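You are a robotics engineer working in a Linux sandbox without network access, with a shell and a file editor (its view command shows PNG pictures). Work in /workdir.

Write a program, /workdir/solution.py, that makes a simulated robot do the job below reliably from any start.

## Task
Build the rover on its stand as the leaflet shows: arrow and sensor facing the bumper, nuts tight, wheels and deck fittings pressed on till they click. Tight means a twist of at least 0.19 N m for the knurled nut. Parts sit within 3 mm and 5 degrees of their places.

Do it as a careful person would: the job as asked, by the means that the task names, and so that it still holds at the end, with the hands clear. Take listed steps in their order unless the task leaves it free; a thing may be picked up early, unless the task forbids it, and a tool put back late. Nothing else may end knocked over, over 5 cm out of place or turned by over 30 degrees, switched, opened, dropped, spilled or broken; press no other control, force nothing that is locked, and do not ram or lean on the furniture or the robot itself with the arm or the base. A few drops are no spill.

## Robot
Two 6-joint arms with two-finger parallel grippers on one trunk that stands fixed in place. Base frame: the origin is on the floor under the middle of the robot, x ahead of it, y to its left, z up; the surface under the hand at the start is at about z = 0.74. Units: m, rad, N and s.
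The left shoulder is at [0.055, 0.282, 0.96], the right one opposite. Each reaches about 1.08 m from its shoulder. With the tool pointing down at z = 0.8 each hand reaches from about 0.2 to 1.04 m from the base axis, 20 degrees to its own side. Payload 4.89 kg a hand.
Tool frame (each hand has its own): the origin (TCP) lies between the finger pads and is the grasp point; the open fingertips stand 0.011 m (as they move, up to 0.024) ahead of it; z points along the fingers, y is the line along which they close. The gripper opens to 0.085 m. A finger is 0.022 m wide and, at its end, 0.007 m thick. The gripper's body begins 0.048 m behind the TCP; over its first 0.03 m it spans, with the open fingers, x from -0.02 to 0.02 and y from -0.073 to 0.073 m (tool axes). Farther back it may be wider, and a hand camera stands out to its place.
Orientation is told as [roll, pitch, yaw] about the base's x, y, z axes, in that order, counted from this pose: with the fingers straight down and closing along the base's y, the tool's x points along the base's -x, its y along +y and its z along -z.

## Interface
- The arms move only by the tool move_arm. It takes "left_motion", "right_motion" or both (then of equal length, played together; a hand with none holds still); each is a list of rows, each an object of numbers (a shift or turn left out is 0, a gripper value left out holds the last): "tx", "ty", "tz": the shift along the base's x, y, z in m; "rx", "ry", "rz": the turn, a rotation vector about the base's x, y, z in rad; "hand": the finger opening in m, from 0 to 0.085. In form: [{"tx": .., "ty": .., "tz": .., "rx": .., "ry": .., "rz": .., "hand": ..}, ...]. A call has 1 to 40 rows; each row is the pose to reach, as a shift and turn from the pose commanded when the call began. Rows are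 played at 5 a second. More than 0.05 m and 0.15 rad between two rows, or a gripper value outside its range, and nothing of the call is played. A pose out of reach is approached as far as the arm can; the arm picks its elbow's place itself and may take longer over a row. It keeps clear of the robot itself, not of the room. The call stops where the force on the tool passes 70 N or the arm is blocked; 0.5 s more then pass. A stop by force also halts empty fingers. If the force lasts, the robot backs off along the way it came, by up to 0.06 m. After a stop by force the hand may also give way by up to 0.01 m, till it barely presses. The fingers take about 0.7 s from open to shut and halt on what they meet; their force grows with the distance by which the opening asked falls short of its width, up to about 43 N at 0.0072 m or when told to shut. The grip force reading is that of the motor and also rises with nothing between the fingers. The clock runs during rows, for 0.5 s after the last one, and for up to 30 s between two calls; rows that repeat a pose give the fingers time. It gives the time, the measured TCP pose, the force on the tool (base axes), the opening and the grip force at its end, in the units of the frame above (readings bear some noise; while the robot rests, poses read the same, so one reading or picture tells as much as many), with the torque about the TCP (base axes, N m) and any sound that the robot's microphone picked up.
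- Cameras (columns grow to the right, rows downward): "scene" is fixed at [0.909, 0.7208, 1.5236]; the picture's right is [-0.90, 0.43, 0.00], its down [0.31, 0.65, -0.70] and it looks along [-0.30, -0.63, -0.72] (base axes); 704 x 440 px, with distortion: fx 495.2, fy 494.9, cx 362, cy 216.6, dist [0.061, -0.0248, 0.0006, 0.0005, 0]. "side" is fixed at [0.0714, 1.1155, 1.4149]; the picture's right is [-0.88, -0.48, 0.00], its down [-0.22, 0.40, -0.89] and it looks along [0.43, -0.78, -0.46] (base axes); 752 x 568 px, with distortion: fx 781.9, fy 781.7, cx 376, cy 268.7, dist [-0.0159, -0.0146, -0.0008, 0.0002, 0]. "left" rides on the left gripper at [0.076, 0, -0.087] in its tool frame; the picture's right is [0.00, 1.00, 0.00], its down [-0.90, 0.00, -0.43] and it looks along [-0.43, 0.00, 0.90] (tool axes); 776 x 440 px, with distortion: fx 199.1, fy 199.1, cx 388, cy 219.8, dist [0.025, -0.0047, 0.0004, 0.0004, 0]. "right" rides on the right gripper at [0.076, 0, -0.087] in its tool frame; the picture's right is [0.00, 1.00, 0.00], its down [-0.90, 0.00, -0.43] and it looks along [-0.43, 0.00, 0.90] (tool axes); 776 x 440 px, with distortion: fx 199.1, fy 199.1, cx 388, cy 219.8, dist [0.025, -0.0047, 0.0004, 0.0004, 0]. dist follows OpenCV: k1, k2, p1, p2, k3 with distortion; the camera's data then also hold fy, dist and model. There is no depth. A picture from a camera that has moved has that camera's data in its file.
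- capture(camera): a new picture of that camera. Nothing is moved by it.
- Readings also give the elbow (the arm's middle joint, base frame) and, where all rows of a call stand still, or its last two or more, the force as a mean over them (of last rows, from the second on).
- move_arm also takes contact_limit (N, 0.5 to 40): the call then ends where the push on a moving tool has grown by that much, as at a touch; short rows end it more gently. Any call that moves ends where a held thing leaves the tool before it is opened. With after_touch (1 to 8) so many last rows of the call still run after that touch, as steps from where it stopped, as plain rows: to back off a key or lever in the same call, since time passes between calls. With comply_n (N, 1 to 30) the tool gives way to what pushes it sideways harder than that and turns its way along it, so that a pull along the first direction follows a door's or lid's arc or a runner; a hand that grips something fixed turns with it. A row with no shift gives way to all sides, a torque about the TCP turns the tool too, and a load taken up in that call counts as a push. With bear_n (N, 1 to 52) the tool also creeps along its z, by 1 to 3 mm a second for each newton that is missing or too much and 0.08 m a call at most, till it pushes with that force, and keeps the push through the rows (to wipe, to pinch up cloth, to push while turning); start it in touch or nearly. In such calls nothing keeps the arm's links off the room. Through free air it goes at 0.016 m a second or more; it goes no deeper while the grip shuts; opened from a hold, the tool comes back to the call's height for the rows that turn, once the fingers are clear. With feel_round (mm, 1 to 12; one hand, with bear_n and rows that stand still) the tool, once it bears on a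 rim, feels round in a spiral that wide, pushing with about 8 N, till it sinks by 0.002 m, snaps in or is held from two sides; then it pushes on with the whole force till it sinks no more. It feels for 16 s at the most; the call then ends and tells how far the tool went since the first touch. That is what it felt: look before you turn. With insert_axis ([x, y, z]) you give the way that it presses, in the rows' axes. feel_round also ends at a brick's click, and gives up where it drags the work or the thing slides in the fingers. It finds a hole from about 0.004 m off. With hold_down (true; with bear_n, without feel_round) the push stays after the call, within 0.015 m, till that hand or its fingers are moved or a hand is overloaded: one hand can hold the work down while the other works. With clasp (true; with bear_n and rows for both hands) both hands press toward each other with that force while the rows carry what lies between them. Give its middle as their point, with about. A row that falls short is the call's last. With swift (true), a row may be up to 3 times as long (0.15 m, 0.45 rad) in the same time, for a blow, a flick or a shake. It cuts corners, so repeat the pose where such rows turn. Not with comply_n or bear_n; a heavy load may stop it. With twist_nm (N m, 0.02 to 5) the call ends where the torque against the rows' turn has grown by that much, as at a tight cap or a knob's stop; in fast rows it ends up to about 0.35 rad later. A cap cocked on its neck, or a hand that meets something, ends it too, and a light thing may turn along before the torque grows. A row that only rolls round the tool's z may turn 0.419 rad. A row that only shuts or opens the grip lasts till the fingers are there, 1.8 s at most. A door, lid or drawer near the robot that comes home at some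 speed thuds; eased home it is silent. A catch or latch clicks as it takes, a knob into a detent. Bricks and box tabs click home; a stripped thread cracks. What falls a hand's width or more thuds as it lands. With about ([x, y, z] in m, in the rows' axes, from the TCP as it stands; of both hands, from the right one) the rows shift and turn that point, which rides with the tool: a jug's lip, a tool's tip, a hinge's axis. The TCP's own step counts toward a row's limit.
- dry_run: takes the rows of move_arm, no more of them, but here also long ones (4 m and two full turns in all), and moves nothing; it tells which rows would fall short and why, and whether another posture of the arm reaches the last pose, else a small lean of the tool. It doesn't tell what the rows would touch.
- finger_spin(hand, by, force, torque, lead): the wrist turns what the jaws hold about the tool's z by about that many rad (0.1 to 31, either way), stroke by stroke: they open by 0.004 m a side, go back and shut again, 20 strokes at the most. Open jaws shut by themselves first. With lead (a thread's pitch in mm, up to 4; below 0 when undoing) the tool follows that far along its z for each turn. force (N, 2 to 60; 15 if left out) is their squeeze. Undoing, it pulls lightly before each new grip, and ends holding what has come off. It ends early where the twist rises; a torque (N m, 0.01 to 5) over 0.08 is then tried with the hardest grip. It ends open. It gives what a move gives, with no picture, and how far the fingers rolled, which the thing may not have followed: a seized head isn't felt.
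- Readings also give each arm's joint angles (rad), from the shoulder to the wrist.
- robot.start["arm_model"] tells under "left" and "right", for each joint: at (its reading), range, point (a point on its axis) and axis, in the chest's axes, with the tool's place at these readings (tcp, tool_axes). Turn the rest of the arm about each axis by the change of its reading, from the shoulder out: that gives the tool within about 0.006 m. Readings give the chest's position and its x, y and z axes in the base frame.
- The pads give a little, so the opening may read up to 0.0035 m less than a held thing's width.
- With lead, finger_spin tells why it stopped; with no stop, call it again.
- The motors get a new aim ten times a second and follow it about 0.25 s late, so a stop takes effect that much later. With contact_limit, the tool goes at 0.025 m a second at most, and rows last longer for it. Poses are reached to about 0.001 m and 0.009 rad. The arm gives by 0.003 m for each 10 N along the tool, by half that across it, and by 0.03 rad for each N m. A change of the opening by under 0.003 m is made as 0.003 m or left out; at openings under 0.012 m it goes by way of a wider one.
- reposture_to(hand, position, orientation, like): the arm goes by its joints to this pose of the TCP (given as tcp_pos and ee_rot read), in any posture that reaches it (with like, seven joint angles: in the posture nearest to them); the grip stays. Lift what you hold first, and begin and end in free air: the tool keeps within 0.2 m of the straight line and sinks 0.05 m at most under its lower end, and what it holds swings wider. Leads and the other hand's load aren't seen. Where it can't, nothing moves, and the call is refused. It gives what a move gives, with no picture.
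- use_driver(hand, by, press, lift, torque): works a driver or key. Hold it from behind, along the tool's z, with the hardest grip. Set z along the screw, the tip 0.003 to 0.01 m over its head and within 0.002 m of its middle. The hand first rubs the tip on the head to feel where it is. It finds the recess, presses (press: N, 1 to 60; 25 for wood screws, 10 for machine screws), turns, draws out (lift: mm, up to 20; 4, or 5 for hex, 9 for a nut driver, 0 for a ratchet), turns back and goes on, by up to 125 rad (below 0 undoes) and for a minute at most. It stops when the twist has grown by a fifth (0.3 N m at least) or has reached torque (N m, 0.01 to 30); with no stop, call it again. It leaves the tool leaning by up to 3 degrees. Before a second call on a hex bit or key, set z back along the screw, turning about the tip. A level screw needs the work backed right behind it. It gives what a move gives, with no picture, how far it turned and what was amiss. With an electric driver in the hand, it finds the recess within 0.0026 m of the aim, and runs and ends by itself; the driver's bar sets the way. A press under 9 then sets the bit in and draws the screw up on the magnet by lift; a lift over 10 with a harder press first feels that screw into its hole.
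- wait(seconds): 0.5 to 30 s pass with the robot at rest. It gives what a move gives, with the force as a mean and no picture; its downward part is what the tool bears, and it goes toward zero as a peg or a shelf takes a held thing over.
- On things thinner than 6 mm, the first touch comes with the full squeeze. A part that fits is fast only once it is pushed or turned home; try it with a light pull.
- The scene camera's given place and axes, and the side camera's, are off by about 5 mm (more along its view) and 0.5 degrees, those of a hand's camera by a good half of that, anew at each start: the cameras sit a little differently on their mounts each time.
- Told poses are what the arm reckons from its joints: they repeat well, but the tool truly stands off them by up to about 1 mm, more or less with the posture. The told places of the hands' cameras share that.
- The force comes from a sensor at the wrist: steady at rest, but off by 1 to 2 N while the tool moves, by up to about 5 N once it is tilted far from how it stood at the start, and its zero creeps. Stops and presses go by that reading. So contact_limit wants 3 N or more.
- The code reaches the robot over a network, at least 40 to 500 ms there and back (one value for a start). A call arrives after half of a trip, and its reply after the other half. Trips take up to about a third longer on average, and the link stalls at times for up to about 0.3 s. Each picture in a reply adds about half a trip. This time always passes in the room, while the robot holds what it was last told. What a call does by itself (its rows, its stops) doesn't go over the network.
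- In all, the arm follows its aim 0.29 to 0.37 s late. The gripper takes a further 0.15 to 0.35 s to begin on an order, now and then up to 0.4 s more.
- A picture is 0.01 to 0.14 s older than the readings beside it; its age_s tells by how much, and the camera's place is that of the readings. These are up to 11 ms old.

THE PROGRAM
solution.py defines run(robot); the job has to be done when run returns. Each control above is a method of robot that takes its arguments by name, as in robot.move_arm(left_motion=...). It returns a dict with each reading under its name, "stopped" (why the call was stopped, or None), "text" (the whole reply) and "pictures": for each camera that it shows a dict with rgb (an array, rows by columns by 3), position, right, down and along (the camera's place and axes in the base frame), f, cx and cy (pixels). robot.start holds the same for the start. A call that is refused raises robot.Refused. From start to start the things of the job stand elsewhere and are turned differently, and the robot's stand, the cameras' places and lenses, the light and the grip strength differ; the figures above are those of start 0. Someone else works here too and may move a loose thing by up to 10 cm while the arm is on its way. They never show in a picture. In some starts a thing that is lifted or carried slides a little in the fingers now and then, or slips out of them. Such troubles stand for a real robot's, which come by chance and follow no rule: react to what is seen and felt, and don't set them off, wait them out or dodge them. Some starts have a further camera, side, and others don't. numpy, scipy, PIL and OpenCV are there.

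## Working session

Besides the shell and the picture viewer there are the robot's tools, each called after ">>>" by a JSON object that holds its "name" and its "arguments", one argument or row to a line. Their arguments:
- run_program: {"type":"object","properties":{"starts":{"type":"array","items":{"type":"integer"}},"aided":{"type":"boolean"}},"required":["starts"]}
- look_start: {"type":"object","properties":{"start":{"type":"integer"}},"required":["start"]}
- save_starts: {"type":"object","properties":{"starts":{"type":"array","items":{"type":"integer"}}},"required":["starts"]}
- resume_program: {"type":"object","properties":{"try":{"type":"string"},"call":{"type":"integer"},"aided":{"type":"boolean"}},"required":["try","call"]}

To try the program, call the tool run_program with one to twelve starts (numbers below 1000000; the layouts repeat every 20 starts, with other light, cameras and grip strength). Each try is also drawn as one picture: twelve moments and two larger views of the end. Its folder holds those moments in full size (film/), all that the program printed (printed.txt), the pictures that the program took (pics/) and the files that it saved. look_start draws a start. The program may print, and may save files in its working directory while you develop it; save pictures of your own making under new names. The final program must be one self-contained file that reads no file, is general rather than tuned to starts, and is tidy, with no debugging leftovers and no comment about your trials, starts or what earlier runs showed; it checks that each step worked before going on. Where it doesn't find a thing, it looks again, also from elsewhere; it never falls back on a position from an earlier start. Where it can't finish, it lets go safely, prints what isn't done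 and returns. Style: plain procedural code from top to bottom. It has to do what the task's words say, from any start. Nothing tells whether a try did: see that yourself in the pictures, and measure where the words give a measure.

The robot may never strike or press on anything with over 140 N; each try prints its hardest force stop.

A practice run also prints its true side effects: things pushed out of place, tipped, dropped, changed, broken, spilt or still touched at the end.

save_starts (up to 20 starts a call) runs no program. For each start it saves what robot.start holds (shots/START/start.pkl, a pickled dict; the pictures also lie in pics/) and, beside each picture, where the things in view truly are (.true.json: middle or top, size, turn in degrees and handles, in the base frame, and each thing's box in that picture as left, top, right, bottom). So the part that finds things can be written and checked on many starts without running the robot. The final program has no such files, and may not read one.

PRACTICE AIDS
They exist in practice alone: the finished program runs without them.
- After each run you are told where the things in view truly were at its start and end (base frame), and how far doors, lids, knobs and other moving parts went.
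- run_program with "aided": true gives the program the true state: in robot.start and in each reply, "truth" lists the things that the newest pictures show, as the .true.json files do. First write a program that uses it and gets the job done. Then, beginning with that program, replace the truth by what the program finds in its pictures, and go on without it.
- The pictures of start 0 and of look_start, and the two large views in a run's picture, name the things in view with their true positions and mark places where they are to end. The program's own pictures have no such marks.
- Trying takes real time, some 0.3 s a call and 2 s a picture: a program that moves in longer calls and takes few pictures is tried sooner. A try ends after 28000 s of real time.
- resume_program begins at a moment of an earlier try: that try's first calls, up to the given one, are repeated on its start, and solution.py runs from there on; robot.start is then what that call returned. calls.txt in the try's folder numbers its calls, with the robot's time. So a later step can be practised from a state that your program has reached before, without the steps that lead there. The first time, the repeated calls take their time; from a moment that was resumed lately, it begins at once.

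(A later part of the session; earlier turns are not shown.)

>>> {"name": "run_program", "arguments": {
  "starts": [6]
}}

```text
start 6: the program ran to its end; ended at 1132 s after 457 calls; force stops 0; side effects: rover wheel2 is still touched; picture: runs/015_start6/film.png
truly, at the start (base frame, m): gear motor middle [0.6, 0.29, 0.762], turned -85.0 degrees; gear motor middle [0.685, 0.299, 0.762], turned -85.0 degrees; gear motor middle [0.62, -0.041, 0.762], turned -90.0 degrees; gear motor middle [0.705, -0.041, 0.762], turned -90.0 degrees; battery pack middle [0.572, 0.49, 0.761], turned 117.0 degrees; top deck middle [0.754, 0.355, 0.762], turned 6.0 degrees; rover wheel middle [0.589, 0.388, 0.777], turned -174.0 degrees; rover wheel middle [0.674, 0.397, 0.777], turned -174.0 degrees; rover wheel middle [0.619, -0.14, 0.777], turned 0.0 degrees; rover wheel middle [0.706, -0.14, 0.777], turned 180.0 degrees; knurled nut middle [0.698, -0.193, 0.756], turned 118.0 degrees; knurled nut middle [0.621, -0.294, 0.751], turned 48.0 degrees; controller board middle [0.756, 0.001, 0.763], turned 175.0 degrees; range sensor middle [0.786, -0.123, 0.787], turned -90.0 degrees; stub antenna middle [0.788, -0.19, 0.794], turned -90.0 degrees; signal beacon middle [0.861, -0.286, 0.749], turned -17.0 degrees
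truly, at the end (base frame, m): gear motor middle [0.594, 0.172, 0.779], turned 98.0 degrees; gear motor middle [0.699, 0.178, 0.779], turned -89.0 degrees; gear motor middle [0.598, 0.096, 0.779], turned -85.0 degrees; gear motor middle [0.703, 0.101, 0.779], turned -85.0 degrees; battery pack middle [0.648, 0.137, 0.778], turned 93.0 degrees; top deck middle [0.648, 0.137, 0.796], turned -87.0 degrees; rover wheel middle [0.593, 0.206, 0.779], turned 170.0 degrees; rover wheel middle [0.674, 0.397, 0.777], turned -174.0 degrees; rover wheel middle [0.6, 0.036, 0.78], turned -61.0 degrees; rover wheel middle [0.706, -0.14, 0.777], turned 180.0 degrees; knurled nut middle [0.57, 0.133, 0.808], turned 1.0 degrees; knurled nut middle [0.726, 0.141, 0.808], turned -90.0 degrees; controller board middle [0.756, 0.001, 0.763], turned 175.0 degrees; range sensor middle [0.785, -0.123, 0.787], turned -90.0 degrees; stub antenna middle [0.788, -0.19, 0.794], turned -90.0 degrees; signal beacon middle [0.861, -0.286, 0.749], turned -17.0 degrees
CRASH  piece in pieces for part in piece["shape"]["solids"]], 4)
                                  ^^^^^^^^^^^^^^^^^^^^^^^^^^^^^^^^^^^^^^^^^^^^^^^^^^^^^^^^^^^^^
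  File "solution.py", line 173, in make_shape
    skins = [skin_points(part, 1.5 * spacing * MM) for part in solids]
             ~~~~~~~~~~~^^^^^^^^^^^^^^^^^^^^^^^^^^
  File "solution.py", line 140, in skin_points
    along = unit(corners[1] - corners[0])
                 ~~~~~~~^^^
IndexError: index 1 is out of bounds for axis 0 with size 0
```

```bash
cd /workdir; ls runs/015_start6 | tr '\n' ' '; cut -c1-260 runs/015_start6/trace.txt | head -150
```

```text
calls.txt film film.png pics printed.txt sheet_0064_front_left_motor.jpg sheet_0096_front_right_motor.jpg sheet_0131_rear_left_motor.jpg sheet_0164_rear_right_motor.jpg sheet_0199_battery.jpg sheet_0232_deck.jpg sheet_0265_front_nut.jpg sheet_0304_rear_nut.jpg sheet_0326_rear_nut.jpg sheet_0364_front_left_wheel.jpg sheet_end.jpg solution.py state_0064_front_left_motor.pkl state_0096_front_right_motor.pkl state_0131_rear_left_motor.pkl state_0164_rear_right_motor.pkl state_0199_battery.pkl state_0232_deck.pkl state_0265_front_nut.pkl state_0304_rear_nut.pkl state_0326_rear_nut.pkl state_0364_front_left_wheel.pkl state_0411_front_right_wheel.pkl state_0457_end.pkl trace.txt views.pkl [64|94] left mount [ 0.1 -0.3 -7.1][-0.4 -0.2  0.1] shift [0.6 0.  0. ]
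[64|94] right mount [ 1.4  1.3 -1.1][ 0.1 -0.2  0. ] shift [-0.2  0.9  1.4]
[64|94] survey chassis:1.16 leaflet:1.02 bin:0.65 walls:0.00 deck:1.13 motor:1.09 motor:1.02 motor:1.02 motor:0.94 wheel:1.11 wheel:1.09 wheel:1.07 wheel:0.98 left tray:0.00 right tray:0.00 antenna:0.97 battery:1.25 sensor:1.06 board:1.10 beacon:0.80 nut:1.13 
[64|94] == front left motor 0 real 193s
[70|130]  refit motor True 1.09 [598.8 303.8 762.1][-0.4 -0.5  5.8] moved [ 0.   0.1 -0.2]
[70|130]  plan left motor seat least 0.8 cost 0.50 w 25 pick spin -84 lean 1 room [12.] place spin -90 lean 0 room [4.5] grip [10.6  0.  22.6] 1.3s
[75|142]  approach left short 0.1 off [ 0.2 -0.4  0.1][0.2 0.2 0. ] F [0.2 0.2 0. ]
[78|146]  pick True w 0.0261
[85|160]  line_up True grip change [-0.5  0.2  0.5][-0.  -0.2 -0.1] [np.float64(0.82), np.float64(0.82)] w 0.0261
[88|168]  move_arm left {'contact_limit': 5} | stopped in row 19 (left hand): the force on the tool changed by as much as was asked; the commanded pose now lies on the row's line, as far along as the tool got F [0.0, 0.3, 0.6] w 0.0261
[88|168]  approach left short 2.4 off [ 0.1 -0.   2.4][ 0.2 -0.   0.1] F [0.  0.3 0.6]
[96|179]  rover True 0.74 [-0.5  1.2 -0. ][ 0.   0.  -0.2]
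[96|179]  refit motor True 1.03 [597.1 192.9 778.4][-1.   0.  -0.1] moved [ 0.1  0.9 -1. ]
[96|179]  seated front left motor True [ 0.4 -0.6 -0.2][-1.1 -0.1  0.1]
[96|179] == front right motor 0 real 297s
[105|192]  refit motor True 1.06 [620.3 -54.4 761.7][  0.7   1.6 180. ] moved [ 0.1  0.2 -0.4]
[105|192]  plan right motor seat least 0.8 cost 0.51 w 25 pick spin 90 lean 2 room [11.3] place spin 90 lean 0 room [4.5] grip [10.6  0.  22.6] 0.1s
[110|202]  approach right short 0.1 off [-0.4  0.   0.1][-0.1 -0.2  0. ] F [ 0.9 -0.2  0.5]
[113|206]  pick True w 0.0261
[120|219]  rover True 0.59 [ 0.2 -0.4  0.5][-0.  -0.   0.2]
[120|219]  line_up True grip change [-0.   0.1 -0.2][0.1 0.4 0.1] [np.float64(0.8), np.float64(0.8)] w 0.0261
[123|227]  move_arm right {'contact_limit': 5} | stopped in row 19 (right hand): the force on the tool changed by as much as was asked; the commanded pose now lies on the row's line, as far along as the tool got F [0.7, -0.2, 1.1] w 0.0261
[123|227]  approach right short 1.9 off [0.4 0.4 1.9][ 0.1  0.1 -0.1] F [ 0.7 -0.2  1.1]
[131|237]  refit motor True 0.96 [597.3  88.5 779.1][   0.9    1.5 -179.6] moved [ 0.1 -0.  -0.2]
[131|237]  seated front right motor True [0.8 0.5 0.5][-0.9 -1.5  0.5]
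[131|237] == rear left motor 0 real 389s
[138|250]  refit motor True 1.09 [683.3 312.8 762.1][-0.2 -0.3  6. ] moved [-0.1  0.2 -0.2]
[138|250]  plan left motor seat least 0.8 cost 0.50 w 25 pick spin -84 lean 0 room [12.] place spin -90 lean 0 room [4.6] grip [10.6  0.  22.6] 0.1s
[143|260]  approach left short -0.4 off [-0.2  0.3 -0.4][ 0.  -0.2 -0.3] F [-0.1  0.1  0.2]
[146|264]  pick True w 0.0261
[153|279]  line_up True grip change [-0.9  0.2 -0. ][-0.1 -0.3  0.1] [np.float64(0.85), np.float64(0.63)] w 0.0261
[156|286]  move_arm left {'contact_limit': 5} | stopped in row 19 (left hand): the force on the tool changed by as much as was asked; the commanded pose now lies on the row's line, as far along as the tool got F [0.4, 0.3, 0.9] w 0.0261
[156|286]  approach left short 2.5 off [-0.  -0.4  2.5][ 0.  -0.   0.2] F [0.4 0.3 0.9]
[164|296]  rover True 0.66 [0.1 0.7 0.1][ 0.  0. -0.]
[164|296]  refit motor True 1.06 [703.6 192.9 779.2][ 0.3 -1.   0.2] moved [ 0.2  0.8 -0.2]
[164|296]  seated rear left motor True [-0.  -0.3  0.6][ 0.3 -1.   0.1]
[164|296] == rear right motor 0 real 476s
[173|311]  refit motor True 1.10 [705.3 -54.5 761.7][  0.6   1.5 180. ] moved [-0.1 -0.3 -0.3]
[173|311]  plan right motor seat least 0.8 cost 0.51 w 25 pick spin 90 lean 2 room [11.3] place spin 90 lean 0 room [4.6] grip [10.6  0.  22.6] 0.1s
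[178|323]  approach right short 1.0 off [ 0.3 -0.7  1. ][ 0.2 -0.   0. ] F [ 0.6 -0.2  0.3]
[181|327]  pick True w 0.0261
[188|341]  line_up True grip change [-0.8  0.1  0.9][ 0.1 -0.4 -0.2] [np.float64(0.87), np.float64(0.86)] w 0.0261
[191|349]  move_arm right {'contact_limit': 5} | stopped in row 19 (right hand): the force on the tool changed by as much as was asked; the commanded pose now lies on the row's line, as far along as the tool got F [0.4, -0.1, 1.0] w 0.0261
[191|349]  approach right short 2.1 off [0.6 0.5 2.1][-0.3  0.2  0.2] F [ 0.4 -0.1  1. ]
[199|358]  refit motor True 0.94 [703.8  88.5 779.3][179.5  -1.9   0.2] moved [ 0.1 -0.4  0.2]
[199|358]  seated rear right motor True [0.4 0.2 0.5][-0.4 -1.9  0.1]
[199|358] == battery 0 real 552s
[206|370]  refit battery True 1.36 [572.2 490.3 761. ][ 0.  -1.2 26.8] moved [ 0.2 -0.2 -0.1]
[206|370]  plan left battery seat least 0.8 cost 0.47 w 69 pick spin 27 lean 1 room [11.6] place spin 0 lean 0 room [6.] grip [-0.   0.  13.7] 2.2s
[211|381]  approach left short -0.3 off [-0.5 -0.1 -0.3][0.1 0.1 0.2] F [ 0.5  0.1 -0.2]
[214|385]  pick True w 0.0699
[221|398]  line_up True grip change [-1.   0.2  0.5][-0.1  1.6  0.1] [np.float64(1.02), np.float64(0.97)] w 0.0699
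[224|405]  approach left short 1.3 off [-0.  -0.4  1.3][-0.  -0.2  0.1] F [ 0.  -0.1  2. ]
[232|416]  refit battery True 1.30 [649.5 140.8 778.2][0.1 1.1 0.3] moved [-0.6  0.5  1.4]
[232|416]  seated battery True [-0.5 -0.2  0.4][0.2 1.  0.3]
[232|416] == deck 0 real 634s
[238|426]  refit deck True 1.50 [754.3 355.5 765.6][-0.4 -0.  95.9] moved [ 0.1 -0.1 -0.7]
[238|426]  plan left deck seat least 0.8 cost 0.55 w 56 pick spin 96 lean 0 room [11.5] place spin 0 lean 0 room [4.9] grip [-0.   0.  12.9] 4.6s
[243|440]  approach left short -0.3 off [-0.1 -0.2 -0.3][-0.1 -0.1 -0.2] F [-0.2  0.1 -0.4]
[246|444]  pick True w 0.0561
[253|458]  line_up True grip change [ 0.1  0.4 -0.9][-0.1 -0.1 -0.2] [np.float64(1.12), np.float64(1.12)] w 0.0561
[256|466]  move_arm left {'contact_limit': 5} | stopped in row 19 (left hand): the force on the tool changed by as much as was asked; the commanded pose now lies on the row's line, as far along as the tool got F [-0.6, 0.3, -0.1] w 0.0561
[256|466]  approach left short 4.1 off [ 0.4 -0.4  4.1][-0.2  0.3  0.2] F [-0.6  0.3 -0.1]
[257|474]  move_arm left {'bear_n': 8, 'feel_round': 3, 'insert_axis': [-0.0017575771206788592, -0.0009922677955522899, -0.9999979632024414]} | the left tool went since the first touch: [-0.0021, 0.0, -0.0033] stopped in row 2 (left hand): it sank and bears ag
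[265|482]  rover True 0.61 [-0.7 -0.5 -0.7][-0.  -0.1  0.1]
[265|482]  refit deck True 1.38 [648.5 140.3 800.6][ 0.1 -0.   0.1] moved [0.  0.  0.2]
[265|482]  seated deck True [-0.5 -0.1  0.4][ 0.2 -0.1 -0. ]
[265|482] == front nut 0 real 737s
[272|495]  refit nut True 0.93 [ 698.  -192.7  755.7][ -0.4  -1.4 104.1] moved [ 0.5 -0.1 -0.5]
[272|495]  plan right nut seat least 0.8 cost 0.31 w 25 pick spin 86 lean 1 room [3.7] place spin 3 lean 0 room [4.1] grip [ 0.   0.  20.4] 1.5s
[278|506]  approach right short -0.2 off [ 0.2  0.1 -0.2][0.1 0.3 0.1] F [ 0.6 -0.2  0.2]
[281|509]  pick True w 0.0243
[284|516]  move_arm left {} | left hand out of reach, approached as far as the arm can: row 11 (row 11: the arm would meet the robot's body; short by 0.019 m and 0.07 rad) F [-1.3, -2.1, -0.3] w 0.0852
[285|517]  move_arm left {} | left hand out of reach, approached as far as the arm can: row 1 (row 1: the arm would meet the robot's body; short by 0.019 m and 0.07 rad) F [-1.3, -2.0, -0.3] w 0.0852
[286|518]  move_arm left {} | left hand out of reach, approached as far as the arm can: row 1 (row 1: the arm would meet the robot's body; short by 0.019 m and 0.07 rad) F [-1.5, -2.0, -0.3] w 0.0852
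[286|518]  travel failed left [429.2 200.3 985.2][180.   57.3 157.1] at [430.6 219.4 986.2][-178.3   53.8  159.3]
[290|529]  line_up True grip change [-0.   0.1 -0.2][ 0.   0.7 -0. ] [np.float64(0.93), np.float64(0.94)] w 0.0243
[293|537]  move_arm right {'contact_limit': 5} | stopped in row 18 (right hand): the force on the tool changed by as much as was asked; the commanded pose now lies on the row's line, as far along as the tool got F [0.6, -0.4, 0.2] w 0.0231
[293|537]  approach right short 6.1 off [ 0.3 -0.7  6.1][0.1 0.1 0. ] F [ 0.6 -0.4  0.2]
[294|599]  finger_spin right {'by': 31, 'force': 15, 'torque': 0.26, 'lead': 1.0} | fingers rolled: 17.802 strokes: 7 F [0.4, -0.1, -0.6] w 0.0351
[295|660]  finger_spin right {'by': 31, 'force': 15, 'torque': 0.26, 'lead': 1.0} | fingers rolled: 15.708 strokes: 6 F [0.4, -0.6, -0.5] w 0.0351
[296|695]  finger_spin right {'by': 31, 'force': 15, 'torque': 0.26, 'lead': 1.0} | fingers rolled: 4.677 strokes: 4 stopped: the twist at the wrist rose to the torque asked for F [0.1, -0.6, -0.7] w 0.0351
[304|704]  rover True 0.68 [ 0.5 -0.4  0. ][ 0. -0. -0.]
[304|704]  refit nut True 1.05 [571.3 139.3 807.5][ -3.6  -2.  -75.8] moved [-0.4 -0.3  1.9]
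[304|704]  seated front nut True [-0.3 -0.3 -0.3][-2.7  2.9  0.1]
[304|704] == rear nut 0 real 1186s
[310|714]  refit nut True 1.14 [ 620.7 -293.4  751. ][ 39.3 -40.2  31.2] moved [ 0.3 -0.1  1. ]
[310|714]  plan right nut REST least 0.8 cost 1.11 w 25 pick spin 72 lean 14 room [2.3] place spin -45 lean 45 room [3.6] grip [-4.5  0.  21.6] 10.4s
[316|734]  approach right short 0.2 off [-0.1  0.2  0.3][ 0.1  0.2 -0.1] F [ 0.4 -1.   0. ]
[319|738]  pick True w 0.0249
[324|749]  move_arm right {'contact_limit': 5} | stopped in row 13 (right hand): the force on the tool changed by as much as was asked; the commanded pose now lies on the row's line, as far along as the tool got F [0.5, -1.9, 1.8] w 0.0249
[324|749]  approach right short 4.3 off [0.5 0.4 4.3][-0.2  0.2  0.1] F [ 0.5 -1.9  1.8]
[326|752] == rear nut 1 real 1265s
[335|761]  refit nut True 1.39 [464.9  70.6 747. ][  1.3   1.4 152.6] moved [-0.1  0.7 -1. ]
[335|761]  plan right nut seat least 0.8 cost 0.34 w 25 pick spin 20 lean 2 room [3.2] place spin 4 lean 0 room [3.9] grip [-0.  -0.  20.4] 0.9s
[340|771]  approach right short -0.3 off [ 0.2 -0.5 -0.3][ 0.1 -0.   0.2] F [ 0.3 -0.6 -0.6]
[343|775]  pick True w 0.0231
[350|786]  line_up True grip change [ 0.1  0.1 -0.3][ 0.   1.1 -0. ] [np.float64(0.98), np.float64(0.97)] w 0.0231
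[353|793]  move_arm right {'contact_limit': 5} | stopped in row 17 (right hand): the force on the tool changed by as much as was asked; the commanded pose now lies on the row's line, as far along as the tool got F [0.9, -0.6, 0.0] w 0.0231
[353|793]  approach right short 7.0 off [0.3 0.2 7. ][-0.2  0.3 -0. ] F [ 0.9 -0.6  0. ]
[354|856]  finger_spin right {'by': 31, 'force': 15, 'torque': 0.26, 'lead': 1.0} | fingers rolled: 17.802 strokes: 7 F [0.4, -0.7, -0.8] w 0.0351
[355|916]  finger_spin right {'by': 31, 'force': 15, 'torque': 0.26, 'lead': 1.0} | fingers rolled: 15.708 strokes: 6 F [0.1, -0.2, -0.7] w 0.0351
[356|951]  finger_spin right {'by': 31, 'force': 15, 'torque': 0.26, 'lead': 1.0} | fingers rolled: 4.695 strokes: 4 stopped: the twist at the wrist rose to the torque asked for F [0.6, -0.3, -1.1] w 0.0351
[364|961]  refit nut True 1.32 [726.9 139.3 807.9][ -2.6   0.7 -42.8] moved [-0.  -0.1  2.3]
[364|961]  seated rear nut True [-0.6 -0.1  0.3][-1.4  2.2  0.4]
[364|961] == front left wheel 0 real 1634s
[372|973]  refit wheel True 1.13 [589.1 388.2 776.8][-178.8  -11.2 -174.5] moved [0.1 0.  0.1]
[372|973]  plan left wheel seat least 0.8 cost 0.21 w 56 pick spin -84 lean 1 room [11.6] place spin -90 lean 1 room [5.9] grip [ 0.  0. 11.] 0.9s
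[377|985]  approach left short 0.3 off [0.5 0.3 0.3][-0.1 -0.1 -0.1] F [ 0.9  0.5 -0.2]
[380|989]  pick True w 0.0555
[387|1000]  rover False 0.37 [0. 0. 0.][-0. -0. -0.]
[391|1005]  find rover []
[392|1008]  line_up False grip change [0. 0. 0.][0. 0. 0.] [] w 0.0555
[399|1019]  rover True 0.44 [ 0.3 -0.7  0.2][ 0. -0. -0.]
[399|1019]  line_up True grip change [-1.1  0.4  0.2][-0.   2.  -0.2] [np.float64(1.13), np.float64(1.12)] w 0.0555
[402|1026]  move_arm left {'contact_limit': 5} | stopped in row 16 (left hand): the force on the tool changed by as much as was asked; the commanded pose now lies on the row's line, as far along as the tool got F [0.0, 0.0, -1.0] w 0.0555
[402|1026]  approach left short 6.9 off [-0.1  6.9  0.2][-0.3 -0.1 -0.1] F [ 0.  0. -1.]
[403|1042]  move_arm left {'bear_n': 8, 'feel_round': 3, 'insert_axis': [-0.0027674995222101944, -0.9997868869477851, 0.020460084770722954]} | the left tool went since the first touch: [-0.004, -0.0054, 0.0023] stopped in row 2 (left hand): it sank and bears a
[411|1053]  rover True 0.71 [-1.4 -2.  -0.4][-0.  -0.1  3. ]
[411|1053]  refit wheel True 0.99 [592.6 206.  778.3][ -0.7 -13.6   0.5] moved [-0.4  1.2 -2.3]
[411|1053]  seated front left wheel True [0.7 3.2 0.6][ 0.4 -0.5 -2.5]
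[411|1053] == front right wheel 0 real 1792s
[418|1064]  refit wheel True 1.13 [ 619.2 -139.7  776.8][ -0.  -56.5 179.8] moved [-0.2 -0.3  0.2]
[418|1064]  plan right wheel seat least 0.8 cost 0.21 w 56 pick spin 90 lean 0 room [12.] place spin 93 lean 1 room [6.5] grip [ 0.  0. 11.] 0.2s
[423|1076]  approach right short 0.1 off [0.2 0.3 0.1][ 0.2 -0.1 -0.2] F [ 0.8 -0.3 -0.9]
[426|1080]  pick True w 0.0561
[433|1093]  rover False 0.31 [0. 0. 0.][ 0.  0. -0.]
[437|1098]  find rover []
[438|1102]  line_up False grip change [0. 0. 0.][0. 0. 0.] [] w 0.0561
[445|1112]  rover False 0.40 [0. 0. 0.][-0.  0. -0.]
[449|1117]  find rover []
[450|1121]  line_up False grip change [0. 0. 0.][0. 0. 0.] [] w 0.0561
Traceback (most recent call last):
  File "solution.py", line 1796, in run
    try: _run(robot)
         ~~~~^^^^^^^
  File "solution.py", line 1682, in run
    undone = build(job) if survey(job) else ["everything, as the chassis was not found"]
             ~~~~~^^^^^
  File "solution.py", line 1661, in build
    mount(job, step)
    ~~~~~^^^^^^^^^^^
  File "solution.py", line 1703, in wrapper
    t = time.process_time(); r = inner(*a, **k); D["cpu"][name] = D["cpu"].get(name, 0) + time.process_time() - t
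                                 ~~~~~^^^^^^^^^
  File "solution.py", line 1624, in mount
    install(job, step, plan)
    ~~~~~~~^^^^^^^^^^^^^^^^^
  File "solution.py", line 1603, in install
    if insert(job, hand, step, plan["goal"]):
```

```bash
cd /workdir; tail -1 runs/015_start6/trace.txt; grep -E "feel_round" runs/015_start6/trace.txt | cut -c130-600; cat runs/015_start6/calls.txt | sed -n '64,100p' | cut -c1-150
```

```text
[457|1132]  cpu {'fit_edges': 44, 'refined': 31, 'best_fit': 42, 'find': 35, 'fit_camera': 31, 'survey': 74, 'look_round': 7, 'refit': 19, 'plan_move': 22, 'follow_rover': 15, 'line_up': 16, 'mount': 68} total 150 real 1913s
9632024414]} | the left tool went since the first touch: [-0.0021, 0.0, -0.0033] stopped in row 2 (left hand): it sank and bears again, or is held from two sides; the commanded pose is now the measured one F [0.3, 0.3, -0.9] w 0.0561
770722954]} | the left tool went since the first touch: [-0.004, -0.0054, 0.0023] stopped in row 2 (left hand): it sank and bears again, or is held from two sides; the commanded pose is now the measured one F [0.4, 2.1, -1.3] w 0.0555
64 94.5 s move_arm
65 126.5 s move_arm
66 126.6 s capture
67 128.8 s move_arm
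68 128.9 s capture
69 130.4 s move_arm
70 130.4 s capture
71 137.1 s move_arm
72 137.1 s capture
73 138.2 s move_arm
74 140.7 s move_arm
75 142.3 s move_arm
76 143.5 s move_arm
77 145.2 s move_arm
78 146.0 s move_arm
79 147.0 s move_arm
80 149.1 s move_arm
81 150.9 s move_arm
82 155.8 s move_arm
83 155.9 s capture
84 156.0 s capture
85 160.5 s move_arm
86 162.0 s move_arm
87 163.3 s move_arm
88 168.0 s move_arm
89 169.2 s move_arm
90 170.9 s move_arm
91 173.9 s move_arm
92 173.9 s capture
93 176.8 s move_arm
94 176.8 s capture
95 178.7 s move_arm
96 178.8 s capture
97 182.7 s move_arm
98 185.0 s move_arm
99 185.0 s capture
100 187.8 s move_arm
```

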